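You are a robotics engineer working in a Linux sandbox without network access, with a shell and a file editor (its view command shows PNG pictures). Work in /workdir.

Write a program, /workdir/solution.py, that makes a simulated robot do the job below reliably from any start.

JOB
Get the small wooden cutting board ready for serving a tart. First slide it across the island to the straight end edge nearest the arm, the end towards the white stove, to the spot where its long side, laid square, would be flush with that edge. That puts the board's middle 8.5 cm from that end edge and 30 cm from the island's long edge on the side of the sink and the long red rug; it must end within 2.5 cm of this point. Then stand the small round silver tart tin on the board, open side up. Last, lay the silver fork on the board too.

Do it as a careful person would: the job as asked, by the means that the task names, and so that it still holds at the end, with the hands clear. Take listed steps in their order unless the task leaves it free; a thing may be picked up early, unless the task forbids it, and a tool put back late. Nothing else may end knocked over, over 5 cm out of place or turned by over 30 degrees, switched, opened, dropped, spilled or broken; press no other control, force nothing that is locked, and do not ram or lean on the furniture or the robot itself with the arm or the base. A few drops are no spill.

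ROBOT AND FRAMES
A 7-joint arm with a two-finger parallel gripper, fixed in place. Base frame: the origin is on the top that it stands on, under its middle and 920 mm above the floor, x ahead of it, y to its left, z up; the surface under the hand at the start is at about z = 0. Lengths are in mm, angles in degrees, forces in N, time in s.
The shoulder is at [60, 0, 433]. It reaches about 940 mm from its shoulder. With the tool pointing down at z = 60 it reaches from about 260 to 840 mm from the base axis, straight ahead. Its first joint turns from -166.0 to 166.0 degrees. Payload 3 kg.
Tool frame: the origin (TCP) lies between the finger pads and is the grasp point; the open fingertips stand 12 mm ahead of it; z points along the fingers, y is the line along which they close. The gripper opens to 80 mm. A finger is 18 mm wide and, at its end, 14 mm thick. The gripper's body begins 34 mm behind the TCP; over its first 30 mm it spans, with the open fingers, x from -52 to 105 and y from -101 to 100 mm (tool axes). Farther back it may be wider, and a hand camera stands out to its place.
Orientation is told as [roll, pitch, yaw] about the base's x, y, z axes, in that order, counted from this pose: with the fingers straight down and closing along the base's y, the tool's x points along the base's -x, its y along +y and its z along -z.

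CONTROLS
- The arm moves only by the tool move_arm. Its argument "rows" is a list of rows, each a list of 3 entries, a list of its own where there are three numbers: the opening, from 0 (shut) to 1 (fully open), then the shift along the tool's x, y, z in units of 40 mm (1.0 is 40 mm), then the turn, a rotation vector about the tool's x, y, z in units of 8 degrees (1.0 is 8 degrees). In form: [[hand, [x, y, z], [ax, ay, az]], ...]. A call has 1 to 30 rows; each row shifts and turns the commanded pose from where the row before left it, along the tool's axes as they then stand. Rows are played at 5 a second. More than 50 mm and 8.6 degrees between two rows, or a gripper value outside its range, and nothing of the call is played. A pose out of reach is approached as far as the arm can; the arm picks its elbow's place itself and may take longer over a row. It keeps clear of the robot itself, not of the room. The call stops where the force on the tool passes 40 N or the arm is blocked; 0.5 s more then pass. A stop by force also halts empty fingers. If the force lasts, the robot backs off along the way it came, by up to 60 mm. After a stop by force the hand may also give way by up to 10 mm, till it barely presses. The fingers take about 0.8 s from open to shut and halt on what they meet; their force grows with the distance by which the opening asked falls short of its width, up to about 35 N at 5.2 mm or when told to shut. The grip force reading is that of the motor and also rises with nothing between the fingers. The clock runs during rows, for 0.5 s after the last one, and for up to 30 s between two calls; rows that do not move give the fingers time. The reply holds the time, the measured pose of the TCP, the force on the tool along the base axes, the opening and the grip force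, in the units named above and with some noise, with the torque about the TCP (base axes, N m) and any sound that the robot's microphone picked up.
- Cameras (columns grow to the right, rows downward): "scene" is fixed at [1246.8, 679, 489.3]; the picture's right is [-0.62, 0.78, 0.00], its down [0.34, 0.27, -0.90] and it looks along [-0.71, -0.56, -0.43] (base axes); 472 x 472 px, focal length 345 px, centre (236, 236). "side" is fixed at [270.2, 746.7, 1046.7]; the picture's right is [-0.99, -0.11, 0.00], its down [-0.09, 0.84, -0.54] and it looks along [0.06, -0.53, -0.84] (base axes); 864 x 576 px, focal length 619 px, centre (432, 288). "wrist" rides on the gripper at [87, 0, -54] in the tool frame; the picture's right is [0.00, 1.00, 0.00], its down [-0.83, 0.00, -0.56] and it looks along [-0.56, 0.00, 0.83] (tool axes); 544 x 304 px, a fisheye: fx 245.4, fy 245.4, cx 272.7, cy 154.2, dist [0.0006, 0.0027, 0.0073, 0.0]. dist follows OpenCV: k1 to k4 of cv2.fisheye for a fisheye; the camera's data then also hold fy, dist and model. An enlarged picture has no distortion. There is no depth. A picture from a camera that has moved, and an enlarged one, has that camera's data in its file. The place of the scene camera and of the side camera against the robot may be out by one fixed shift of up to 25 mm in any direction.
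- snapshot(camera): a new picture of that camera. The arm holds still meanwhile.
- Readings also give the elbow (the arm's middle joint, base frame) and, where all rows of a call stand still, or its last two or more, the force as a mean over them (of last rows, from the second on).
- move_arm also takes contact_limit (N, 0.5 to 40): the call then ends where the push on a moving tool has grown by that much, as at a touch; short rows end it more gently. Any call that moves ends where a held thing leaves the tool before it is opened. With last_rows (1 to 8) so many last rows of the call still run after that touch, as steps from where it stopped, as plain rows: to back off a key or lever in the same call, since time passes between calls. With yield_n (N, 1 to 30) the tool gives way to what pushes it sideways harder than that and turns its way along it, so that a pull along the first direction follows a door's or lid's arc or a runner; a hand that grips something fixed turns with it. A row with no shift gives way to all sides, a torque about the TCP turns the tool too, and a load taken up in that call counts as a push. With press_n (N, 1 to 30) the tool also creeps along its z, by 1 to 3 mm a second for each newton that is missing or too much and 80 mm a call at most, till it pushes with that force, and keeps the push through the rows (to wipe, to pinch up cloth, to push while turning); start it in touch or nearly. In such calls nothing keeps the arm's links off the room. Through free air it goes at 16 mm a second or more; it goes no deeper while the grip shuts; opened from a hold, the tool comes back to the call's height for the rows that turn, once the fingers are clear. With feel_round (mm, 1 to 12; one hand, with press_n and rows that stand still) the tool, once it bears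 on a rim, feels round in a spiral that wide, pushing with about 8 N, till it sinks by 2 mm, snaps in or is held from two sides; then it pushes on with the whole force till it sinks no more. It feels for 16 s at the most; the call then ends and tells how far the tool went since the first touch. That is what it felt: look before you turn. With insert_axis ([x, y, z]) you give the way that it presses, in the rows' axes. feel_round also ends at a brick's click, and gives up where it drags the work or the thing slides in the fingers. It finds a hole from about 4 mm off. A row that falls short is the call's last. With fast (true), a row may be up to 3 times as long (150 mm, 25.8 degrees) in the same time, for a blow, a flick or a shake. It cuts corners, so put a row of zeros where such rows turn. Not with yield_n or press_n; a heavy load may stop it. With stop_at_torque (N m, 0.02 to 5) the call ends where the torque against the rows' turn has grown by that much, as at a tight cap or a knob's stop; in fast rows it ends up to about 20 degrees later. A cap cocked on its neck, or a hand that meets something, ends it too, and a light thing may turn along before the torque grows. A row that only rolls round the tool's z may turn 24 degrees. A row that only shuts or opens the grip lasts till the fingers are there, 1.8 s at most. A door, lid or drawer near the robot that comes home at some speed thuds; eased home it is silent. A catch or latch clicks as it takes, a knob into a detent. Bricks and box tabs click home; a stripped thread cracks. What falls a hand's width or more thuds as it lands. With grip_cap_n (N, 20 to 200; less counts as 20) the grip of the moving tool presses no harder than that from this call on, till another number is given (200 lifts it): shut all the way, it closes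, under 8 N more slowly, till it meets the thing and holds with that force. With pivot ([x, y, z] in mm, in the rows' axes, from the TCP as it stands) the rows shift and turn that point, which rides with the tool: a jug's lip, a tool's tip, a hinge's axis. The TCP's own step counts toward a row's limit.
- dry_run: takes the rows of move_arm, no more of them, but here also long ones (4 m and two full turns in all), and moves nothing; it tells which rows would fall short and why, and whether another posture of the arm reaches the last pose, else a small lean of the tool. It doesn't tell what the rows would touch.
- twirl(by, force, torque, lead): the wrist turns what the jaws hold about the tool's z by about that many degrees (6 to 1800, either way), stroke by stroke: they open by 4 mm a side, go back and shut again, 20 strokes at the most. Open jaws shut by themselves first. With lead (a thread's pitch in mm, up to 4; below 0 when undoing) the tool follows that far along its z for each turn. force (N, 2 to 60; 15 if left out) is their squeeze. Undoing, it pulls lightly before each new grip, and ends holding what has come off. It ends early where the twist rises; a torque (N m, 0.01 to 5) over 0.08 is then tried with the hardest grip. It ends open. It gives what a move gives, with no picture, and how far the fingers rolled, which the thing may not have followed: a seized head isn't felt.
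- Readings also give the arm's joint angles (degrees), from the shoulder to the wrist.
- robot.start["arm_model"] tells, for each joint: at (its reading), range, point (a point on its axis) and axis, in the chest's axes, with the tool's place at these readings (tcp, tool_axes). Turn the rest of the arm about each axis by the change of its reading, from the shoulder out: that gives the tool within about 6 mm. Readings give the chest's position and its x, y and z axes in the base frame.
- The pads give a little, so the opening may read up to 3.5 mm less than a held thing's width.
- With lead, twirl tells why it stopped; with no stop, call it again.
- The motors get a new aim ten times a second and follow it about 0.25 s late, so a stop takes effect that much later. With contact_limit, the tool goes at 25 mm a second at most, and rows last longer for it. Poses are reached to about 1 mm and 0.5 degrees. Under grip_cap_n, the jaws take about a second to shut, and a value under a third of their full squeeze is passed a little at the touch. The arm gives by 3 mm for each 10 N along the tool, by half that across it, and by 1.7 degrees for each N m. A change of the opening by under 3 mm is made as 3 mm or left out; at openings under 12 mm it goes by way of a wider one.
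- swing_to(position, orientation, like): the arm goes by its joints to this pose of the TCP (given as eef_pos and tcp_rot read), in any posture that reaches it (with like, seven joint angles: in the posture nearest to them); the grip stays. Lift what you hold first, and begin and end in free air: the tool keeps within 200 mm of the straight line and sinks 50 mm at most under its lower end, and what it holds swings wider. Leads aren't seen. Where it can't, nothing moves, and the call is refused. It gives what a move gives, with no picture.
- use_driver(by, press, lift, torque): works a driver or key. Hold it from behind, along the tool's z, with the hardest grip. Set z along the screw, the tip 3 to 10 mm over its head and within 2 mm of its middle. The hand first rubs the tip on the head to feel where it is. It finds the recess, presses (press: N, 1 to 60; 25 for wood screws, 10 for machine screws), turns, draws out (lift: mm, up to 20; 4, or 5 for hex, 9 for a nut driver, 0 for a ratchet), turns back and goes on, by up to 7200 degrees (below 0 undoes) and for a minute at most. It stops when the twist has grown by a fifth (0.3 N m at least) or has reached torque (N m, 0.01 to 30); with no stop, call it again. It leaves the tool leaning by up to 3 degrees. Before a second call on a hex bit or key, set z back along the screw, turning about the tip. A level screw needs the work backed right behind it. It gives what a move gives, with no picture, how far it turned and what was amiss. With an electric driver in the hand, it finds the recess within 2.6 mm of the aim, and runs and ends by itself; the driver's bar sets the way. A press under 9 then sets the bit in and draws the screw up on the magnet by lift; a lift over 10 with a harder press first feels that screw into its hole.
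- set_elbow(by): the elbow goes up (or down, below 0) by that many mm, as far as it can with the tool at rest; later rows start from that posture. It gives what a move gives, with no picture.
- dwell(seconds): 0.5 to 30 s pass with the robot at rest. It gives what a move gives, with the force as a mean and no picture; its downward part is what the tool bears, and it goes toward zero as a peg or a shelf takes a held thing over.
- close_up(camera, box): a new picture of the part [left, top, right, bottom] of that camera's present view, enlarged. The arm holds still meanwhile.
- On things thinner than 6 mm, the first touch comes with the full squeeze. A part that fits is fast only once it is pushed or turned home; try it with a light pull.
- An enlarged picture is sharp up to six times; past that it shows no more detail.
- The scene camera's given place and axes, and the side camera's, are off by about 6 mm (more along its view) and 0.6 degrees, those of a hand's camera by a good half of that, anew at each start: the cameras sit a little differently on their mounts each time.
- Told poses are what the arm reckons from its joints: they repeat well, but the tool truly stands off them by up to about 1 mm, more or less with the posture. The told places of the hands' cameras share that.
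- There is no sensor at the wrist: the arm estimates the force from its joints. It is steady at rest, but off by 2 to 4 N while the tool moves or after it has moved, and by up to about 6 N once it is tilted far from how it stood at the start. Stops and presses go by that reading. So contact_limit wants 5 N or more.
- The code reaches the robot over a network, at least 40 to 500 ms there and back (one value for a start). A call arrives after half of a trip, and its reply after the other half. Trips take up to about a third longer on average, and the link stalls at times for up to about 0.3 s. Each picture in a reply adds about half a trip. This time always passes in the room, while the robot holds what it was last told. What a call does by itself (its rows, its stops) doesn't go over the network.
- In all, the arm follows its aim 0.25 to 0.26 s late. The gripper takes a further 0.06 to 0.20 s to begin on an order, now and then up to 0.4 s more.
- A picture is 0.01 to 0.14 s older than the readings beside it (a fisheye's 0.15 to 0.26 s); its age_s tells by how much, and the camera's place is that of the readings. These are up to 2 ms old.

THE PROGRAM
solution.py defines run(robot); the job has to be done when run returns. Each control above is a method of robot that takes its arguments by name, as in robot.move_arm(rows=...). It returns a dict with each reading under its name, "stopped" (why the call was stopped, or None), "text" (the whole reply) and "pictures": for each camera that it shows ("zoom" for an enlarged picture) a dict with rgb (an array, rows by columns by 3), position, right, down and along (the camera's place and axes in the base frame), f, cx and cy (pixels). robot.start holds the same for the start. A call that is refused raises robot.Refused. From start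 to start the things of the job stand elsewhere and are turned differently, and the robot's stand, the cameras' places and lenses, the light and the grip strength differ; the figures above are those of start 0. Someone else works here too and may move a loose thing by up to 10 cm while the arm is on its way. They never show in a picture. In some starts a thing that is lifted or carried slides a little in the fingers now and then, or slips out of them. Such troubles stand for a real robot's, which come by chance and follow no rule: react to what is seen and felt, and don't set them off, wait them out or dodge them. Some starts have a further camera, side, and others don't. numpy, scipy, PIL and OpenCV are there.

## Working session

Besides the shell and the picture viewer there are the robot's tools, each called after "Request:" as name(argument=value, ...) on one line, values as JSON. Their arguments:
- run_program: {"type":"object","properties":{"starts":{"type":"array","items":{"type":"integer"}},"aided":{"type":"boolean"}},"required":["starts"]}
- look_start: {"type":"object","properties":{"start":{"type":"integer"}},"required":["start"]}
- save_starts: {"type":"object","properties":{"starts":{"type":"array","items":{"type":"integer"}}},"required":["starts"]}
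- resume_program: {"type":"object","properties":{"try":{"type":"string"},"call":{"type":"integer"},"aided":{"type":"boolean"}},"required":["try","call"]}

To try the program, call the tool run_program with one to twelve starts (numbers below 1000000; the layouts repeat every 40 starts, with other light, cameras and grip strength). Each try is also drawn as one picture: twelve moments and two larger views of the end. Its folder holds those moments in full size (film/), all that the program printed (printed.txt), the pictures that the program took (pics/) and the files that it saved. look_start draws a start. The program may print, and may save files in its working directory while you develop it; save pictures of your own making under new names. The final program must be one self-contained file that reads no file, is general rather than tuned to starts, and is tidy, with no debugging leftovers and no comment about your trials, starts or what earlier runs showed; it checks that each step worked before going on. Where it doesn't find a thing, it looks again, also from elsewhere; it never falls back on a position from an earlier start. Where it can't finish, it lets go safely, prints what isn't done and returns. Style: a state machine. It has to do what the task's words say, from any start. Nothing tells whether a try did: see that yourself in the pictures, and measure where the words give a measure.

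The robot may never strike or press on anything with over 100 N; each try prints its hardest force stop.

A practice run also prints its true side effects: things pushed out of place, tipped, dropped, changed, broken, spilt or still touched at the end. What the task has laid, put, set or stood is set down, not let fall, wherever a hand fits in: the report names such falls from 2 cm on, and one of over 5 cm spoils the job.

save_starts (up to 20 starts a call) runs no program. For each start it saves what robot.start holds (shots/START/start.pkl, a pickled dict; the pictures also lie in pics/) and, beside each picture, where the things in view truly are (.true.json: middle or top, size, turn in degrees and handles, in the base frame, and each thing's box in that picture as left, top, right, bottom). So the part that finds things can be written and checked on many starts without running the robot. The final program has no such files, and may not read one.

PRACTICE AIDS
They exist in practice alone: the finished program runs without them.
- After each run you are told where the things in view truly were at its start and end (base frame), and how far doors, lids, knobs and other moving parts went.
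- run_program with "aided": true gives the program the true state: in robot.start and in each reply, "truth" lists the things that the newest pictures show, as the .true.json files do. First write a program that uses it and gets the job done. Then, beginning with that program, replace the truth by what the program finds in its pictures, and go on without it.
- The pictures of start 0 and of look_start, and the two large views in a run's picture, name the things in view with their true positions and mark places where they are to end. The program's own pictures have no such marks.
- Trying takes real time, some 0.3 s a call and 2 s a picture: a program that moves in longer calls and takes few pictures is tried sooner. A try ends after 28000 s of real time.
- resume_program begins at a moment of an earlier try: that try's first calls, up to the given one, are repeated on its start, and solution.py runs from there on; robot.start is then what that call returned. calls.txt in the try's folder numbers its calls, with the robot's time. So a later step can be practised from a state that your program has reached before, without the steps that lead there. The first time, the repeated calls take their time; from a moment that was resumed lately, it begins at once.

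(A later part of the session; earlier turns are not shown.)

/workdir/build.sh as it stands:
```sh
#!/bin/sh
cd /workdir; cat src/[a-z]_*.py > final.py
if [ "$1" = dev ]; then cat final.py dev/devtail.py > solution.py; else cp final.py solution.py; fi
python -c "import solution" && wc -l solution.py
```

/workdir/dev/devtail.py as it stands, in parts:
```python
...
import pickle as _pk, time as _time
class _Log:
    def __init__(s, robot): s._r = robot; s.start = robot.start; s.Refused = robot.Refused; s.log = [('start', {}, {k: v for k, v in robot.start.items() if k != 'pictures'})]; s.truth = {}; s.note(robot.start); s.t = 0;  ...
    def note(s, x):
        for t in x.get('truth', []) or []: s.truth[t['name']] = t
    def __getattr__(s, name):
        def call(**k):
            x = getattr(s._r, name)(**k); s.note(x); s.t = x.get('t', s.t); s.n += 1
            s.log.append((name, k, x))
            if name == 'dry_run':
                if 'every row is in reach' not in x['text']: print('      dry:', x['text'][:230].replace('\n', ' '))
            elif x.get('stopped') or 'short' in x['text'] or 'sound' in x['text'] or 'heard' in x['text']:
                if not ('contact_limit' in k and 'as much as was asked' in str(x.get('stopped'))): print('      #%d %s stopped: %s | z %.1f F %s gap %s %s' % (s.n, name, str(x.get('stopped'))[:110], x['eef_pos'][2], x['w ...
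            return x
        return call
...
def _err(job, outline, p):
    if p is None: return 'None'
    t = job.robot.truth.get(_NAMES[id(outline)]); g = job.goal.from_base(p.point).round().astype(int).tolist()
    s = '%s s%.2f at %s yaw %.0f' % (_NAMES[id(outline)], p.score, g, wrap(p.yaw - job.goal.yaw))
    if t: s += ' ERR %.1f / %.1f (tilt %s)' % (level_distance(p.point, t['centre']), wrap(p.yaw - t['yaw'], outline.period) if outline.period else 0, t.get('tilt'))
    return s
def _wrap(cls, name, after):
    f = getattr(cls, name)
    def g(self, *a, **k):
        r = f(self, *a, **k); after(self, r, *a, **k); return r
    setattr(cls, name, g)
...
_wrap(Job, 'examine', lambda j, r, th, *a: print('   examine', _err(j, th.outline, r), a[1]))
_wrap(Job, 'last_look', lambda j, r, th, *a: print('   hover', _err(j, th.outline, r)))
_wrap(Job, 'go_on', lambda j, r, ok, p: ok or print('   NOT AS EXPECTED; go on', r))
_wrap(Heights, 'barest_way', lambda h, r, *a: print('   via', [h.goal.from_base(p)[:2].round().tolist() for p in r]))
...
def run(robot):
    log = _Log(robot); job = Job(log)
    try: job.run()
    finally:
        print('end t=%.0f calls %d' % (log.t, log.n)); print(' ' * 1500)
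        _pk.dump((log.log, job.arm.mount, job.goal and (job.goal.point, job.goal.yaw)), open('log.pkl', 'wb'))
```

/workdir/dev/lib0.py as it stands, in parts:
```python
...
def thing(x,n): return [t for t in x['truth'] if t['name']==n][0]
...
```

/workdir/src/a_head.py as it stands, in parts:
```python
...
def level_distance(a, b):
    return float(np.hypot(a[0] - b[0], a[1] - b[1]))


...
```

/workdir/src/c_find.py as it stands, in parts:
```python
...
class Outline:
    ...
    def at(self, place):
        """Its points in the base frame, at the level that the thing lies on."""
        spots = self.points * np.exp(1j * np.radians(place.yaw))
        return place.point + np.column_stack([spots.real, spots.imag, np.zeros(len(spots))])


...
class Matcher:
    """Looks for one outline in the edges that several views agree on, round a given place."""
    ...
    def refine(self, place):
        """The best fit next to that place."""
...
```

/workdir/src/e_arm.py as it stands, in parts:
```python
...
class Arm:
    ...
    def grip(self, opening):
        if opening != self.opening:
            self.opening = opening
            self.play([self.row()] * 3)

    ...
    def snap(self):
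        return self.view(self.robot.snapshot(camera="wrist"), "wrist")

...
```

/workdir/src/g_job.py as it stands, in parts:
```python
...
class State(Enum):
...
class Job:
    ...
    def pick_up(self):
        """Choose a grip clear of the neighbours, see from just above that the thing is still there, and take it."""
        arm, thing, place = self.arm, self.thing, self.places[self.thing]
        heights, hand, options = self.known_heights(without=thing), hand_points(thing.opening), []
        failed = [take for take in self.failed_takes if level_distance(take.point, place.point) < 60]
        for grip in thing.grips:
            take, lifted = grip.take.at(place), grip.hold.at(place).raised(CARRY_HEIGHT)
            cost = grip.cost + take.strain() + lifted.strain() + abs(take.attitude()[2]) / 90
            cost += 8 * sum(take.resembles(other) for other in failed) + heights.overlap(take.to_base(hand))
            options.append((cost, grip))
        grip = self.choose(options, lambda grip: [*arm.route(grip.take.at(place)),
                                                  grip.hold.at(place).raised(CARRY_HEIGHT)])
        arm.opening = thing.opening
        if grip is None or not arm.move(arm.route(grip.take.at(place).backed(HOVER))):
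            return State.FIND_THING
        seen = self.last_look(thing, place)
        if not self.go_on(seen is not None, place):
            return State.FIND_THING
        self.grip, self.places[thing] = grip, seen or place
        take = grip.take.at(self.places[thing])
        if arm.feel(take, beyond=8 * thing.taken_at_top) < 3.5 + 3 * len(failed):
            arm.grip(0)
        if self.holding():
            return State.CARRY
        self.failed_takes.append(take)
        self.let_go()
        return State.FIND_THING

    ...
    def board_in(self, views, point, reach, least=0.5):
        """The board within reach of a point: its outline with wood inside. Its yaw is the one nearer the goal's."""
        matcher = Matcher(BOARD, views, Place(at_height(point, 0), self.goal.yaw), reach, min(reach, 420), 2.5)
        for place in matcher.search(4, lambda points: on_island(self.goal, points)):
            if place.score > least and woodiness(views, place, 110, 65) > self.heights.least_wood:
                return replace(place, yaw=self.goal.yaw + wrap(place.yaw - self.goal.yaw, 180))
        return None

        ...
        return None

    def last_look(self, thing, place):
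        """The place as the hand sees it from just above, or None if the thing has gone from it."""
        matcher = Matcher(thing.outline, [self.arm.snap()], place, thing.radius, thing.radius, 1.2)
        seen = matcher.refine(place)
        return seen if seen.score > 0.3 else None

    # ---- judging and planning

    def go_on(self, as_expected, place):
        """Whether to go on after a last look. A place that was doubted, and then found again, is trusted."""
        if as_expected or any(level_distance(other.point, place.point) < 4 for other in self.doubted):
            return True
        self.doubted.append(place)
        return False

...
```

Request:
run_program(starts=[0,3,12,5,9,14], aided=true)

```text
start 0: the program crashed; ended at 22 s after 13 calls; force stops 0; side effects: none; picture: runs/010_start0/film.png
truly, at the start (base frame, mm): bread board middle [85.0, 374.0, 11.0], turned -45.0 degrees; island end top [389.0, 92.0, 0.0], turned -45.0 degrees; tart tin middle [897.0, 5.0, 12.0], turned 81.0 degrees; silver fork middle [823.0, -174.0, 5.0], turned -50.0 degrees; walnut middle [591.0, -119.0, 13.0], turned -58.0 degrees; cake plate middle [539.0, -313.0, 17.0], turned -45.0 degrees; cake plate middle [539.0, -312.0, 10.0], turned -45.0 degrees; silver soup spoon middle [707.0, -212.0, 4.0], turned -40.0 degrees; wooden spoon middle [672.0, 64.0, 4.0], turned 40.0 degrees; knob middle [184.0, -240.0, 275.0], turned -45.0 degrees; kitchen roll middle [184.0, -240.0, 125.0], turned -45.0 degrees; soup bowl middle [391.0, -489.0, 31.0], turned -48.0 degrees; walnut middle [789.0, 65.0, 13.0], turned -52.0 degrees; kitchen roll stand middle [184.0, -240.0, 138.0], turned -45.0 degrees; dish cloth middle [469.0, 170.0, 1.0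], its own corners [[304.0, 161.0, 1.0], [472.0, 8.0, 1.0], [627.0, 177.0, 1.0], [459.0, 330.0, 1.0]], 100% lying open
truly, at the end (base frame, mm): bread board middle [85.0, 374.0, 11.0], turned -45.0 degrees; island end top [389.0, 92.0, 0.0], turned -45.0 degrees; tart tin middle [897.0, 5.0, 12.0], turned 81.0 degrees; silver fork middle [823.0, -174.0, 5.0], turned -50.0 degrees
SURVEY #0 t=0
   board_in bread board s0.76 at [-133, -410, 0] yaw 0 ERR 1.4 / -0.0 (tilt 0)
end t=22 calls 13
                                                                                                                                                                                                                                                                                                                                                                                                                                                                                                                                                                                                                                                                                                                                                                                                                                                                                                                                                                                                                                                                                                                                                                                                                                                                                                                                                                                                                                                                                                                                                            
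Traceback (most recent call last):
  File "solution.py", line 1169, in run
    try: job.run()
         ~~~~~~~^^
  File "solution.py", line 828, in run
    state = getattr(self, state.name.lower())()
  File "solution.py", line 1148, in g
    I = self.robot.truth.get('island end'); print('   mount', self.arm.mount.round(1), 'wood %.2f' % self.island_wood, 'goal', self.goal.point.round(), round(self.goal.yaw, 1), end=' ')
                                                                                                     ^^^^^^^^^^^^^^^^
AttributeError: 'Job' object has no attribute 'island_wood'

start 3: the program crashed; ended at 25 s after 13 calls; force stops 0; side effects: none; picture: runs/010_start3/film.png
truly, at the start (base frame, mm): bread board middle [151.0, 272.0, 11.0], turned -45.0 degrees; island end top [389.0, 92.0, 0.0], turned -45.0 degrees; tart tin middle [854.0, -42.0, 12.0], turned 17.0 degrees; silver fork middle [769.0, -145.0, 5.0], turned -63.0 degrees; cake plate middle [539.0, -313.0, 17.0], turned -45.0 degrees; cake plate middle [539.0, -312.0, 10.0], turned -45.0 degrees; walnut middle [591.0, -119.0, 13.0], turned -58.0 degrees; knob middle [184.0, -240.0, 275.0], turned -45.0 degrees; kitchen roll middle [184.0, -240.0, 125.0], turned -45.0 degrees; silver soup spoon middle [707.0, -212.0, 4.0], turned -40.0 degrees; soup bowl middle [391.0, -489.0, 31.0], turned -48.0 degrees; kitchen roll stand middle [184.0, -240.0, 138.0], turned -45.0 degrees; wooden spoon middle [672.0, 64.0, 4.0], turned 40.0 degrees; stoneware mug middle [197.0, -482.0, 46.0], turned 45.0 degrees
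truly, at the end (base frame, mm): bread board middle [151.0, 272.0, 11.0], turned -45.0 degrees; island end top [389.0, 92.0, 0.0], turned -45.0 degrees; tart tin middle [854.0, -42.0, 12.0], turned 17.0 degrees; silver fork middle [769.0, -145.0, 5.0], turned -63.0 degrees
SURVEY #0 t=0
   board_in bread board s0.62 at [-13, -438, 0] yaw 0 ERR 2.1 / -0.1 (tilt 0)
end t=24 calls 13
                                                                                                                                                                                                                                                                                                                                                                                                                                                                                                                                                                                                                                                                                                                                                                                                                                                                                                                                                                                                                                                                                                                                                                                                                                                                                                                                                                                                                                                                                                                                                            
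Traceback (most recent call last):
  File "solution.py", line 1169, in run
    try: job.run()
         ~~~~~~~^^
  File "solution.py", line 828, in run
    state = getattr(self, state.name.lower())()
  File "solution.py", line 1148, in g
    I = self.robot.truth.get('island end'); print('   mount', self.arm.mount.round(1), 'wood %.2f' % self.island_wood, 'goal', self.goal.point.round(), round(self.goal.yaw, 1), end=' ')
                                                                                                     ^^^^^^^^^^^^^^^^
AttributeError: 'Job' object has no attribute 'island_wood'

start 12: the program crashed; ended at 25 s after 14 calls; force stops 0; side effects: none; picture: runs/010_start12/film.png
truly, at the start (base frame, mm): bread board middle [291.0, 576.0, 11.0], turned -45.0 degrees; island end top [354.0, 127.0, 0.0], turned -45.0 degrees; tart tin middle [873.0, 63.0, 12.0], turned -45.0 degrees; silver fork middle [871.0, -79.0, 5.0], turned -30.0 degrees; dish cloth middle [434.0, 205.0, 1.0], its own corners [[268.0, 196.0, 1.0], [436.0, 43.0, 1.0], [592.0, 212.0, 1.0], [424.0, 365.0, 1.0]], 100% lying open
truly, at the end (base frame, mm): bread board middle [291.0, 576.0, 11.0], turned -45.0 degrees; island end top [354.0, 127.0, 0.0], turned -45.0 degrees; tart tin middle [873.0, 63.0, 12.0], turned -45.0 degrees; silver fork middle [871.0, -79.0, 5.0], turned -30.0 degrees
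SURVEY #0 t=0
   board_in bread board s0.76 at [-80, -123, 0] yaw 0 ERR 2.3 / 0.2 (tilt 0)
end t=25 calls 14
                                                                                                                                                                                                                                                                                                                                                                                                                                                                                                                                                                                                                                                                                                                                                                                                                                                                                                                                                                                                                                                                                                                                                                                                                                                                                                                                                                                                                                                                                                                                                            
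Traceback (most recent call last):
  File "solution.py", line 1169, in run
    try: job.run()
         ~~~~~~~^^
  File "solution.py", line 828, in run
    state = getattr(self, state.name.lower())()
  File "solution.py", line 1148, in g
    I = self.robot.truth.get('island end'); print('   mount', self.arm.mount.round(1), 'wood %.2f' % self.island_wood, 'goal', self.goal.point.round(), round(self.goal.yaw, 1), end=' ')
                                                                                                     ^^^^^^^^^^^^^^^^
AttributeError: 'Job' object has no attribute 'island_wood'

start 5: the program crashed; ended at 22 s after 13 calls; force stops 0; side effects: none; picture: runs/010_start5/film.png
truly, at the start (base frame, mm): bread board middle [269.0, 234.0, 11.0], turned -90.0 degrees; island end top [190.0, -110.0, 0.0], turned -90.0 degrees; tart tin middle [590.0, -534.0, 12.0], turned 152.0 degrees; silver fork middle [287.0, -619.0, 5.0], turned -90.0 degrees; wooden spoon middle [370.0, -330.0, 4.0], turned -5.0 degrees; walnut middle [454.0, -412.0, 13.0], turned -97.0 degrees; walnut middle [184.0, -402.0, 13.0], turned -103.0 degrees; walnut middle [544.0, -432.0, 13.0], turned -91.0 degrees; silver soup spoon middle [200.0, -550.0, 4.0], turned -85.0 degrees; dish cloth middle [302.0, -112.0, 1.0], its own corners [[178.0, -1.0, 1.0], [189.0, -228.0, 1.0], [418.0, -218.0, 1.0], [407.0, 8.0, 1.0]], 100% lying open; cake plate middle [10.0, -503.0, 17.0], turned -90.0 degrees; cake plate middle [10.0, -502.0, 10.0], turned -90.0 degrees
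truly, at the end (base frame, mm): bread board middle [269.0, 234.0, 11.0], turned -90.0 degrees; island end top [190.0, -110.0, 0.0], turned -90.0 degrees; tart tin middle [590.0, -534.0, 12.0], turned 152.0 degrees; silver fork middle [287.0, -619.0, 5.0], turned -90.0 degrees
SURVEY #0 t=0
   board_in bread board s0.66 at [-63, -318, 0] yaw 0 ERR 1.6 / -0.1 (tilt 0)
end t=22 calls 13
                                                                                                                                                                                                                                                                                                                                                                                                                                                                                                                                                                                                                                                                                                                                                                                                                                                                                                                                                                                                                                                                                                                                                                                                                                                                                                                                                                                                                                                                                                                                                            
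Traceback (most recent call last):
  File "solution.py", line 1169, in run
    try: job.run()
         ~~~~~~~^^
  File "solution.py", line 828, in run
    state = getattr(self, state.name.lower())()
  File "solution.py", line 1148, in g
    I = self.robot.truth.get('island end'); print('   mount', self.arm.mount.round(1), 'wood %.2f' % self.island_wood, 'goal', self.goal.point.round(), round(self.goal.yaw, 1), end=' ')
                                                                                                     ^^^^^^^^^^^^^^^^
AttributeError: 'Job' object has no attribute 'island_wood'

start 9: the program crashed; ended at 23 s after 13 calls; force stops 0; side effects: none; picture: runs/010_start9/film.png
truly, at the start (base frame, mm): bread board middle [314.0, 547.0, 11.0], turned -45.0 degrees; island end top [389.0, 92.0, 0.0], turned -45.0 degrees; tart tin middle [917.0, 27.0, 12.0], turned 168.0 degrees; silver fork middle [799.0, -202.0, 5.0], turned -38.0 degrees; walnut middle [591.0, -119.0, 13.0], turned -58.0 degrees; cake plate middle [539.0, -313.0, 17.0], turned -45.0 degrees; cake plate middle [539.0, -312.0, 10.0], turned -45.0 degrees; silver soup spoon middle [707.0, -212.0, 4.0], turned -40.0 degrees; wooden spoon middle [672.0, 64.0, 4.0], turned 40.0 degrees; knob middle [184.0, -240.0, 275.0], turned -45.0 degrees; walnut middle [789.0, 65.0, 13.0], turned -52.0 degrees; dish cloth middle [469.0, 170.0, 1.0], its own corners [[304.0, 161.0, 1.0], [472.0, 8.0, 1.0], [627.0, 177.0, 1.0], [459.0, 330.0, 1.0]], 100% lying open; kitchen roll middle [184.0, -240.0, 125.0], turned -45.0 degrees; kitchen roll stand middle [184.0, -240.0, 138.0], turned -45.0 degrees; soup bowl middle [391.0, -489.0, 31.0], turned -48.0 degrees
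truly, at the end (base frame, mm): bread board middle [314.0, 547.0, 11.0], turned -45.0 degrees; island end top [389.0, 92.0, 0.0], turned -45.0 degrees; tart tin middle [917.0, 27.0, 12.0], turned 168.0 degrees; silver fork middle [799.0, -202.0, 5.0], turned -38.0 degrees
SURVEY #0 t=0
   board_in bread board s0.79 at [-92, -127, 0] yaw 0 ERR 2.5 / 0.1 (tilt 0)
end t=22 calls 13
                                                                                                                                                                                                                                                                                                                                                                                                                                                                                                                                                                                                                                                                                                                                                                                                                                                                                                                                                                                                                                                                                                                                                                                                                                                                                                                                                                                                                                                                                                                                                            
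Traceback (most recent call last):
  File "solution.py", line 1169, in run
    try: job.run()
         ~~~~~~~^^
  File "solution.py", line 828, in run
    state = getattr(self, state.name.lower())()
  File "solution.py", line 1148, in g
    I = self.robot.truth.get('island end'); print('   mount', self.arm.mount.round(1), 'wood %.2f' % self.island_wood, 'goal', self.goal.point.round(), round(self.goal.yaw, 1), end=' ')
                                                                                                     ^^^^^^^^^^^^^^^^
AttributeError: 'Job' object has no attribute 'island_wood'

start 14: the program crashed; ended at 22 s after 13 calls; force stops 0; side effects: none; picture: runs/010_start14/film.png
truly, at the start (base frame, mm): bread board middle [397.0, 318.0, 11.0], turned -90.0 degrees; island end top [190.0, -110.0, 0.0], turned -90.0 degrees; tart tin middle [608.0, -631.0, 12.0], turned 20.0 degrees; silver fork middle [389.0, -593.0, 5.0], turned -101.0 degrees; wooden spoon middle [370.0, -330.0, 4.0], turned -5.0 degrees; walnut middle [454.0, -412.0, 13.0], turned -97.0 degrees; walnut middle [184.0, -402.0, 13.0], turned -103.0 degrees; walnut middle [544.0, -432.0, 13.0], turned -91.0 degrees; dish cloth middle [302.0, -112.0, 1.0], its own corners [[178.0, -1.0, 1.0], [189.0, -228.0, 1.0], [418.0, -218.0, 1.0], [407.0, 8.0, 1.0]], 100% lying open; silver soup spoon middle [200.0, -550.0, 4.0], turned -85.0 degrees; cake plate middle [10.0, -503.0, 17.0], turned -90.0 degrees; cake plate middle [10.0, -502.0, 10.0], turned -90.0 degrees
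truly, at the end (base frame, mm): bread board middle [397.0, 318.0, 11.0], turned -90.0 degrees; island end top [190.0, -110.0, 0.0], turned -90.0 degrees; tart tin middle [608.0, -631.0, 12.0], turned 20.0 degrees; silver fork middle [389.0, -593.0, 5.0], turned -101.0 degrees
SURVEY #0 t=0
   board_in bread board s0.78 at [-145, -190, 0] yaw 0 ERR 2.3 / 0.1 (tilt 0)
end t=22 calls 13
                                                                                                                                                                                                                                                                                                                                                                                                                                                                                                                                                                                                                                                                                                                                                                                                                                                                                                                                                                                                                                                                                                                                                                                                                                                                                                                                                                                                                                                                                                                                                            
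Traceback (most recent call last):
  File "solution.py", line 1169, in run
    try: job.run()
         ~~~~~~~^^
  File "solution.py", line 828, in run
    state = getattr(self, state.name.lower())()
  File "solution.py", line 1148, in g
    I = self.robot.truth.get('island end'); print('   mount', self.arm.mount.round(1), 'wood %.2f' % self.island_wood, 'goal', self.goal.point.round(), round(self.goal.yaw, 1), end=' ')
                                                                                                     ^^^^^^^^^^^^^^^^
AttributeError: 'Job' object has no attribute 'island_wood'
```

```bash
cd /workdir; python - <<'E'
p='/workdir/dev/devtail.py'; s=open(p).read()
s=s.replace("self.island_wood","self.heights.least_wood").replace("; print(' ' * 1500)","")
s=s.replace("class _Log:","""import builtins as _b
_out = []
def print(*a, end='\\n'):
    _out.append(' '.join(map(str, a)) + end)
    if str(a[0]).startswith(('The job', 'Not done', 'Refused')): _b.print(*a)
class _Log:""")
s=s.replace("        _pk.dump(","        open('dev.txt', 'w').write(''.join(_out))\n        _pk.dump(")
open(p,'w').write(s)
E
./build.sh dev
```

```text
1178 solution.py
```

Request:
run_program(starts=[0], aided=true)

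```text
start 0: the program ran to its end; ended at 176 s after 100 calls; force stops 0; side effects: none; picture: runs/011_start0/film.png
truly, at the start (base frame, mm): bread board middle [85.0, 374.0, 11.0], turned -45.0 degrees; island end top [389.0, 92.0, 0.0], turned -45.0 degrees; tart tin middle [897.0, 5.0, 12.0], turned 81.0 degrees; silver fork middle [823.0, -174.0, 5.0], turned -50.0 degrees; walnut middle [591.0, -119.0, 13.0], turned -58.0 degrees; cake plate middle [539.0, -313.0, 17.0], turned -45.0 degrees; cake plate middle [539.0, -312.0, 10.0], turned -45.0 degrees; silver soup spoon middle [707.0, -212.0, 4.0], turned -40.0 degrees; wooden spoon middle [672.0, 64.0, 4.0], turned 40.0 degrees; knob middle [184.0, -240.0, 275.0], turned -45.0 degrees; kitchen roll middle [184.0, -240.0, 125.0], turned -45.0 degrees; soup bowl middle [391.0, -489.0, 31.0], turned -48.0 degrees; walnut middle [789.0, 65.0, 13.0], turned -52.0 degrees; kitchen roll stand middle [184.0, -240.0, 138.0], turned -45.0 degrees; dish cloth middle [469.0, 170.0, 1.0], its own corners [[304.0, 161.0, 1.0], [472.0, 8.0, 1.0], [627.0, 177.0, 1.0], [459.0, 330.0, 1.0]], 100% lying open
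truly, at the end (base frame, mm): bread board middle [467.0, 570.0, 11.0], turned -46.0 degrees; island end top [389.0, 92.0, 0.0], turned -45.0 degrees; tart tin middle [450.0, 614.0, 34.0], turned 165.0 degrees; silver fork middle [429.0, 535.0, 27.0], turned 132.0 degrees; dish cloth middle [469.0, 170.0, 1.0], its own corners [[304.0, 161.0, 1.0], [472.0, 8.0, 1.0], [627.0, 177.0, 1.0], [459.0, 330.0, 1.0]], 100% lying open
truly, parts that move: second island drawer slides from 0 (shut) to 390 (open) mm: 0 at the start, 0 to 0 on the way, 0 at the end
The job is done.
```

```bash
cd /workdir; cut -c1-200 runs/011_start0/dev.txt
```

```text
SURVEY #0 t=0
   board_in bread board s0.76 at [-132, -410, 0] yaw 0 ERR 2.1 / 0.2 (tilt 0)
   mount [ 4.2  1.   0.4  0.  -0.2 -0.2] wood 0.30 goal [470. 570.   0.] -44.8 ERR [-0.3  1.6  0. ]
FIND_BOARD #14 t=24
   board_in bread board s0.75 at [-132, -410, 0] yaw 0 ERR 2.1 / 0.2 (tilt 0)
SLIDE_BOARD #16 t=30
   choose cost 0.9 (best 0.9) att [  0.   0. -50.] strain 0.0 [-60. -25.  34.]
   feel 0.5 q [72, 40, 10, 138, -74, 6, 108]
FIND_BOARD #24 t=48
   board_in bread board s0.77 at [-4, -17, 0] yaw -6 ERR 0.8 / -0.4 (tilt 0)
SLIDE_BOARD #26 t=50
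   choose cost -0.6 (best -0.6) att [  0.   0. -16.] strain 0.0 [  0. -25.  34.]
   feel 0.5 q [33, 62, 24, 90, -38, 36, 38]
FIND_BOARD #34 t=61
   board_in bread board s0.78 at [-1, -3, 0] yaw -1 ERR 0.9 / -0.2 (tilt 0)
FIND_THING #36 t=64
   examine tart tin s0.88 at [700, -100, 0] yaw 0 ERR 1.6 / 0.0 (tilt 0) 0
PICK_UP #50 t=87
   choose cost 0.7 (best 0.7) att [ 10. -20. -64.] strain 0.0 gripcost 0.0
   hover None
   NOT AS EXPECTED; go on False
FIND_THING #53 t=92
   examine tart tin s0.88 at [670, -20, 0] yaw 0 ERR 1.1 / 0.0 (tilt 0) 0
PICK_UP #56 t=96
   choose cost 28.3 (best 28.3) att [-16. -33. -65.] strain 18.0 gripcost 9.0
   hover tart tin s0.64 at [665, -19, 0] yaw 0 ERR 5.8 / 0.0 (tilt 0)
   feel 0.3 q [13, 91, -18, 41, -15, 19, 92]
   grip 0 gap 5.4 force 35.1
CARRY #61 t=107
   via [[523.0, -300.0], [354.0, -100.0]]
      dry: would fall short: row 9 (row 9: joint 2, 7 at its end (1 is at the shoulder); short by 13.0 mm and 1.0 degrees; another posture of the arm reaches the last pose)
   via [[524.0, -300.0], [357.0, -100.0]]
   choose cost 0.4 (best 0.1) att [ -1. -38. -43.] strain 0.0 [-45.  18.  22.]
   via [[524.0, -300.0], [357.0, -100.0]]
SET_DOWN #66 t=119
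   feel -0.3 q [57, 63, -2, 100, -1, -22, 45]
   grip 22 gap 22.1 force 0.0
FIND_BOARD #71 t=126
   board_in bread board s0.77 at [-1, -3, 0] yaw -2 ERR 0.9 / -0.4 (tilt 0)
FIND_THING #73 t=129
   examine tart tin s0.87 at [-46, 16, 22] yaw 0 ERR 1.0 / 0.0 (tilt 0) 0
FIND_THING #76 t=132
   examine silver fork s0.65 at [775, -277, 0] yaw -5 ERR 2.2 / -0.1 (tilt 0) 0
PICK_UP #80 t=140
   choose cost 1.4 (best 1.4) att [ -6.  -8. -38.] strain 0.0 gripcost 1.0
   hover silver fork s0.42 at [774, -275, 0] yaw -4 ERR 3.8 / 0.9 (tilt 0)
   feel 0.5 q [-3, 79, -13, 57, 10, 38, 37]
   grip 0 gap 10.2 force 34.8
CARRY #85 t=149
   via [[535.0, -260.0], [311.0, -100.0]]
   choose cost 2.0 (best 2.0) att [10. -2. 80.] strain 0.0 [ -0. -52.  22.]
   via [[535.0, -260.0], [311.0, -100.0]]
SET_DOWN #88 t=160
   feel 0.3 q [23, 63, 30, 96, -35, 30, -64]
   grip 30 gap 30.4 force 0.2
FIND_BOARD #92 t=166
   board_in bread board s0.77 at [-1, -3, 0] yaw -1 ERR 0.7 / -0.2 (tilt 0)
FIND_THING #94 t=170
   examine tart tin s0.86 at [-46, 16, 22] yaw 0 ERR 1.2 / 0.0 (tilt 0) 0
FIND_THING #97 t=172
   examine silver fork s0.68 at [-6, -54, 22] yaw 177 ERR 2.3 / -0.2 (tilt 0) 0
The job is done.
end t=175 calls 100
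```

```bash
cd /workdir; python - <<'E'
p='/workdir/src/g_job.py'; s=open(p).read()
s=s.replace('''        seen = self.last_look(thing, place)
        if not self.go_on(seen is not None, place):
            return State.FIND_THING
        self.grip, self.places[thing] = grip, seen or place
        take = grip.take.at(self.places[thing])
''','''        if not self.go_on(self.still_there(thing, place), place):
            return State.FIND_THING
        self.grip, take = grip, grip.take.at(place)
''')
a=s.index('    def last_look'); b=s.index('    # ---- judging')
s=s[:a]+'''    def still_there(self, thing, place):
        """Whether the hand, from where it is, sees the thing's outline at that place."""
        seen = Matcher(thing.outline, [self.arm.snap()], place, thing.radius, thing.radius, 1.2).refine(place)
        return seen.score > 0.3 and level_distance(seen.point, place.point) < 10

'''+s[b:]
open(p,'w').write(s)
p='/workdir/dev/devtail.py'; s=open(p).read()
s=s.replace("_wrap(Job, 'last_look', lambda j, r, th, *a: print('   hover', _err(j, th.outline, r)))\n","")
open(p,'w').write(s)
E
./build.sh dev
cat > dev/summ.py <<'E'
import sys,glob,re,collections
for d in sorted(glob.glob('/workdir/runs/%s_*'%sys.argv[1]),key=lambda s:int(s.split('start')[1])):
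    try: t=open(d+'/dev.txt').read()
    except: print(d,'no dev.txt'); continue
    c=collections.Counter(re.findall(r'^([A-Z_]+) #',t,re.M))
    f=lambda p:[float(x) for x in re.findall(p,t)]
    print(d.split('/')[-1],' '.join('%s%d'%(k[:2]+k.split('_')[-1][0].lower(),v) for k,v in c.items()),'| slips',t.count('held thing left'),'veto',t.count('NOT AS'),'none',len(re.findall(r'(examine|board_in|choose) None',t)),'dry',t.count('dry:'),'movefail',t.count('MOVE FAILED')-t.count('held thing left'),'otherstops',len([l for l in t.split('\n') if 'stopped:' in l and 'held thing' not in l]),
      '| maxcost',max(f(r'choose cost (\S+)') or [0]),'maxerr',max(f(r'ERR ([\d.]+) /') or [0]),'minscore',[min(f(n+r' s([\d.]+)') or [0]) for n in ('board','tin','fork')],*re.findall(r'ERR (\[.*\])',t)[:1],t.strip().split('\n')[-2][:40],t.strip().split('\n')[-1])
E
```

```text
1174 solution.py
```

Request:
run_program(starts=[3,12,5,9,14,4], aided=true)

```text
start 3: the program ran to its end; ended at 206 s after 108 calls; force stops 0; side effects: none; picture: runs/012_start3/film.png
truly, at the start (base frame, mm): bread board middle [151.0, 272.0, 11.0], turned -45.0 degrees; island end top [389.0, 92.0, 0.0], turned -45.0 degrees; tart tin middle [854.0, -42.0, 12.0], turned 17.0 degrees; silver fork middle [769.0, -145.0, 5.0], turned -63.0 degrees; cake plate middle [539.0, -313.0, 17.0], turned -45.0 degrees; cake plate middle [539.0, -312.0, 10.0], turned -45.0 degrees; walnut middle [591.0, -119.0, 13.0], turned -58.0 degrees; knob middle [184.0, -240.0, 275.0], turned -45.0 degrees; kitchen roll middle [184.0, -240.0, 125.0], turned -45.0 degrees; silver soup spoon middle [707.0, -212.0, 4.0], turned -40.0 degrees; soup bowl middle [391.0, -489.0, 31.0], turned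 -48.0 degrees; kitchen roll stand middle [184.0, -240.0, 138.0], turned -45.0 degrees; wooden spoon middle [672.0, 64.0, 4.0], turned 40.0 degrees; stoneware mug middle [197.0, -482.0, 46.0], turned 45.0 degrees
truly, at the end (base frame, mm): bread board middle [470.0, 572.0, 11.0], turned -46.0 degrees; island end top [389.0, 92.0, 0.0], turned -45.0 degrees; tart tin middle [457.0, 614.0, 34.0], turned 98.0 degrees; silver fork middle [433.0, 534.0, 27.0], turned 133.0 degrees; dish cloth middle [469.0, 170.0, 1.0], its own corners [[304.0, 161.0, 1.0], [472.0, 8.0, 1.0], [627.0, 177.0, 1.0], [459.0, 330.0, 1.0]], 100% lying open
truly, parts that move: bowl drawer slides from 0 (shut) to 390 (open) mm: 0 at the start, 0 to 0 on the way, 0 at the end; second island drawer slides from 0 (shut) to 390 (open) mm: 0 at the start, 0 to 0 on the way, 0 at the end
The job is done.

start 12: the program ran to its end; ended at 142 s after 86 calls; force stops 0; side effects: prep walnut was pushed out of place; picture: runs/012_start12/film.png
truly, at the start (base frame, mm): bread board middle [291.0, 576.0, 11.0], turned -45.0 degrees; island end top [354.0, 127.0, 0.0], turned -45.0 degrees; tart tin middle [873.0, 63.0, 12.0], turned -45.0 degrees; silver fork middle [871.0, -79.0, 5.0], turned -30.0 degrees; dish cloth middle [434.0, 205.0, 1.0], its own corners [[268.0, 196.0, 1.0], [436.0, 43.0, 1.0], [592.0, 212.0, 1.0], [424.0, 365.0, 1.0]], 100% lying open
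truly, at the end (base frame, mm): bread board middle [430.0, 603.0, 11.0], turned -43.0 degrees; island end top [354.0, 127.0, 0.0], turned -45.0 degrees; tart tin middle [408.0, 645.0, 34.0], turned 31.0 degrees; silver fork middle [395.0, 562.0, 27.0], turned 137.0 degrees; dish cloth middle [434.0, 205.0, 1.0], its own corners [[268.0, 196.0, 1.0], [436.0, 43.0, 1.0], [592.0, 212.0, 1.0], [424.0, 365.0, 1.0]], 100% lying open
truly, parts that move: second island drawer slides from 0 (shut) to 390 (open) mm: 0 at the start, 0 to 0 on the way, 0 at the end
The job is done.

start 5: the program ran to its end; ended at 186 s after 115 calls; force stops 1, the hardest at 40 N; side effects: none; picture: runs/012_start5/film.png
truly, at the start (base frame, mm): bread board middle [269.0, 234.0, 11.0], turned -90.0 degrees; island end top [190.0, -110.0, 0.0], turned -90.0 degrees; tart tin middle [590.0, -534.0, 12.0], turned 152.0 degrees; silver fork middle [287.0, -619.0, 5.0], turned -90.0 degrees; wooden spoon middle [370.0, -330.0, 4.0], turned -5.0 degrees; walnut middle [454.0, -412.0, 13.0], turned -97.0 degrees; walnut middle [184.0, -402.0, 13.0], turned -103.0 degrees; walnut middle [544.0, -432.0, 13.0], turned -91.0 degrees; silver soup spoon middle [200.0, -550.0, 4.0], turned -85.0 degrees; dish cloth middle [302.0, -112.0, 1.0], its own corners [[178.0, -1.0, 1.0], [189.0, -228.0, 1.0], [418.0, -218.0, 1.0], [407.0, 8.0, 1.0]], 100% lying open; cake plate middle [10.0, -503.0, 17.0], turned -90.0 degrees; cake plate middle [10.0, -502.0, 10.0], turned -90.0 degrees
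truly, at the end (base frame, mm): bread board middle [585.0, 174.0, 11.0], turned -91.0 degrees; island end top [190.0, -110.0, 0.0], turned -90.0 degrees; tart tin middle [602.0, 216.0, 34.0], turned -140.0 degrees; silver fork middle [531.0, 171.0, 27.0], turned 91.0 degrees; dish cloth middle [302.0, -112.0, 1.0], its own corners [[178.0, -1.0, 1.0], [189.0, -228.0, 1.0], [418.0, -218.0, 1.0], [407.0, 8.0, 1.0]], 100% lying open
truly, parts that move: second island drawer slides from 0 (shut) to 390 (open) mm: 0 at the start, 0 to 0 on the way, 0 at the end
The job is done.

start 9: the program ran to its end; ended at 148 s after 83 calls; force stops 0; side effects: none; picture: runs/012_start9/film.png
truly, at the start (base frame, mm): bread board middle [314.0, 547.0, 11.0], turned -45.0 degrees; island end top [389.0, 92.0, 0.0], turned -45.0 degrees; tart tin middle [917.0, 27.0, 12.0], turned 168.0 degrees; silver fork middle [799.0, -202.0, 5.0], turned -38.0 degrees; walnut middle [591.0, -119.0, 13.0], turned -58.0 degrees; cake plate middle [539.0, -313.0, 17.0], turned -45.0 degrees; cake plate middle [539.0, -312.0, 10.0], turned -45.0 degrees; silver soup spoon middle [707.0, -212.0, 4.0], turned -40.0 degrees; wooden spoon middle [672.0, 64.0, 4.0], turned 40.0 degrees; knob middle [184.0, -240.0, 275.0], turned -45.0 degrees; walnut middle [789.0, 65.0, 13.0], turned -52.0 degrees; dish cloth middle [469.0, 170.0, 1.0], its own corners [[304.0, 161.0, 1.0], [472.0, 8.0, 1.0], [627.0, 177.0, 1.0], [459.0, 330.0, 1.0]], 100% lying open; kitchen roll middle [184.0, -240.0, 125.0], turned -45.0 degrees; kitchen roll stand middle [184.0, -240.0, 138.0], turned -45.0 degrees; soup bowl middle [391.0, -489.0, 31.0], turned -48.0 degrees
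truly, at the end (base frame, mm): bread board middle [467.0, 572.0, 11.0], turned -45.0 degrees; island end top [389.0, 92.0, 0.0], turned -45.0 degrees; tart tin middle [446.0, 616.0, 34.0], turned -127.0 degrees; silver fork middle [432.0, 532.0, 27.0], turned 135.0 degrees; dish cloth middle [469.0, 170.0, 1.0], its own corners [[304.0, 161.0, 1.0], [472.0, 8.0, 1.0], [627.0, 177.0, 1.0], [459.0, 330.0, 1.0]], 100% lying open
truly, parts that move: top island drawer slides from 0 (shut) to 390 (open) mm: 0 at the start, 0 to 0 on the way, 0 at the end; second island drawer slides from 0 (shut) to 390 (open) mm: 0 at the start, 0 to 0 on the way, 0 at the end
The job is done.

start 14: the program ran to its end; ended at 195 s after 118 calls; force stops 0; side effects: none; picture: runs/012_start14/film.png
truly, at the start (base frame, mm): bread board middle [397.0, 318.0, 11.0], turned -90.0 degrees; island end top [190.0, -110.0, 0.0], turned -90.0 degrees; tart tin middle [608.0, -631.0, 12.0], turned 20.0 degrees; silver fork middle [389.0, -593.0, 5.0], turned -101.0 degrees; wooden spoon middle [370.0, -330.0, 4.0], turned -5.0 degrees; walnut middle [454.0, -412.0, 13.0], turned -97.0 degrees; walnut middle [184.0, -402.0, 13.0], turned -103.0 degrees; walnut middle [544.0, -432.0, 13.0], turned -91.0 degrees; dish cloth middle [302.0, -112.0, 1.0], its own corners [[178.0, -1.0, 1.0], [189.0, -228.0, 1.0], [418.0, -218.0, 1.0], [407.0, 8.0, 1.0]], 100% lying open; silver soup spoon middle [200.0, -550.0, 4.0], turned -85.0 degrees; cake plate middle [10.0, -503.0, 17.0], turned -90.0 degrees; cake plate middle [10.0, -502.0, 10.0], turned -90.0 degrees
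truly, at the end (base frame, mm): bread board middle [585.0, 174.0, 11.0], turned -90.0 degrees; island end top [190.0, -110.0, 0.0], turned -90.0 degrees; tart tin middle [601.0, 218.0, 34.0], turned 99.0 degrees; silver fork middle [532.0, 171.0, 27.0], turned 89.0 degrees; dish cloth middle [302.0, -112.0, 1.0], its own corners [[178.0, -1.0, 1.0], [189.0, -228.0, 1.0], [418.0, -218.0, 1.0], [407.0, 8.0, 1.0]], 100% lying open
truly, parts that move: top island drawer slides from 0 (shut) to 390 (open) mm: 0 at the start, 0 to 0 on the way, 0 at the end; second island drawer slides from 0 (shut) to 390 (open) mm: 0 at the start, 0 to 0 on the way, 0 at the end
The job is done.

start 4: the program ran to its end; ended at 181 s after 99 calls; force stops 0; side effects: none; picture: runs/012_start4/film.png
truly, at the start (base frame, mm): bread board middle [44.0, 488.0, 11.0], turned -45.0 degrees; island end top [354.0, 127.0, 0.0], turned -45.0 degrees; tart tin middle [783.0, -1.0, 12.0], turned 129.0 degrees; silver fork middle [827.0, -132.0, 5.0], turned 43.0 degrees; dish cloth middle [434.0, 205.0, 1.0], its own corners [[268.0, 196.0, 1.0], [436.0, 43.0, 1.0], [592.0, 212.0, 1.0], [424.0, 365.0, 1.0]], 100% lying open; wooden spoon middle [636.0, 99.0, 4.0], turned 40.0 degrees; walnut middle [556.0, -84.0, 13.0], turned -58.0 degrees; walnut middle [754.0, 101.0, 13.0], turned -52.0 degrees; walnut middle [831.0, 150.0, 13.0], turned -46.0 degrees
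truly, at the end (base frame, mm): bread board middle [431.0, 605.0, 11.0], turned -41.0 degrees; island end top [354.0, 127.0, 0.0], turned -45.0 degrees; tart tin middle [413.0, 647.0, 34.0], turned -169.0 degrees; silver fork middle [399.0, 564.0, 27.0], turned 139.0 degrees; dish cloth middle [434.0, 205.0, 1.0], its own corners [[268.0, 196.0, 1.0], [436.0, 43.0, 1.0], [592.0, 212.0, 1.0], [424.0, 365.0, 1.0]], 100% lying open
truly, parts that move: top island drawer slides from 0 (shut) to 390 (open) mm: 0 at the start, 0 to 0 on the way, 0 at the end; bowl drawer slides from 0 (shut) to 390 (open) mm: 0 at the start, 0 to 0 on the way, 0 at the end; second island drawer slides from 0 (shut) to 390 (open) mm: 0 at the start, 0 to 0 on the way, 0 at the end
The job is done.
```

```bash
cd /workdir; python dev/summ.py 012
```

```text
012_start3 SUs1 FIb6 SLb2 FIt6 PIu3 CAc3 SEd2 | slips 1 veto 0 none 0 dry 0 movefail 0 otherstops 0 | maxcost 5.7 maxerr 2.5 minscore [0.62, 0.87, 0.7] [-0.4  0.9  0. ] The job is done. end t=204 calls 108
012_start4 SUs1 FIb7 SLb3 FIt5 PIu2 CAc2 SEd2 | slips 0 veto 0 none 0 dry 0 movefail 0 otherstops 0 | maxcost 3.9 maxerr 4.3 minscore [0.69, 0.86, 0.65] [-1.2  2.2  0. ] The job is done. end t=179 calls 99
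012_start5 SUs1 FIb6 SLb2 FIt8 PIu4 CAc3 SEd2 | slips 1 veto 1 none 0 dry 0 movefail 0 otherstops 1 | maxcost 3.5 maxerr 2.7 minscore [0.65, 0.88, 0.8] [-0.1  0.6  0. ] The job is done. end t=184 calls 115
012_start9 SUs1 FIb4 SLb1 FIt5 PIu2 CAc2 SEd2 | slips 0 veto 0 none 0 dry 0 movefail 0 otherstops 0 | maxcost 3.6 maxerr 3.3 minscore [0.73, 0.9, 0.84] [-0.5 -0.1  0. ] The job is done. end t=146 calls 83
012_start12 SUs1 FIb4 SLb1 FIt5 PIu2 CAc2 SEd2 | slips 0 veto 0 none 0 dry 0 movefail 0 otherstops 0 | maxcost 5.4 maxerr 4.2 minscore [0.71, 0.89, 0.78] [-2.9 -0.2  0. ] The job is done. end t=141 calls 86
012_start14 SUs1 FIb8 SLb3 FIt7 PIu3 CAc3 SEd2 | slips 1 veto 1 none 0 dry 0 movefail 0 otherstops 0 | maxcost 1.9 maxerr 4.1 minscore [0.75, 0.86, 0.77] [-0.7  1.9  0. ] The job is done. end t=194 calls 118
```

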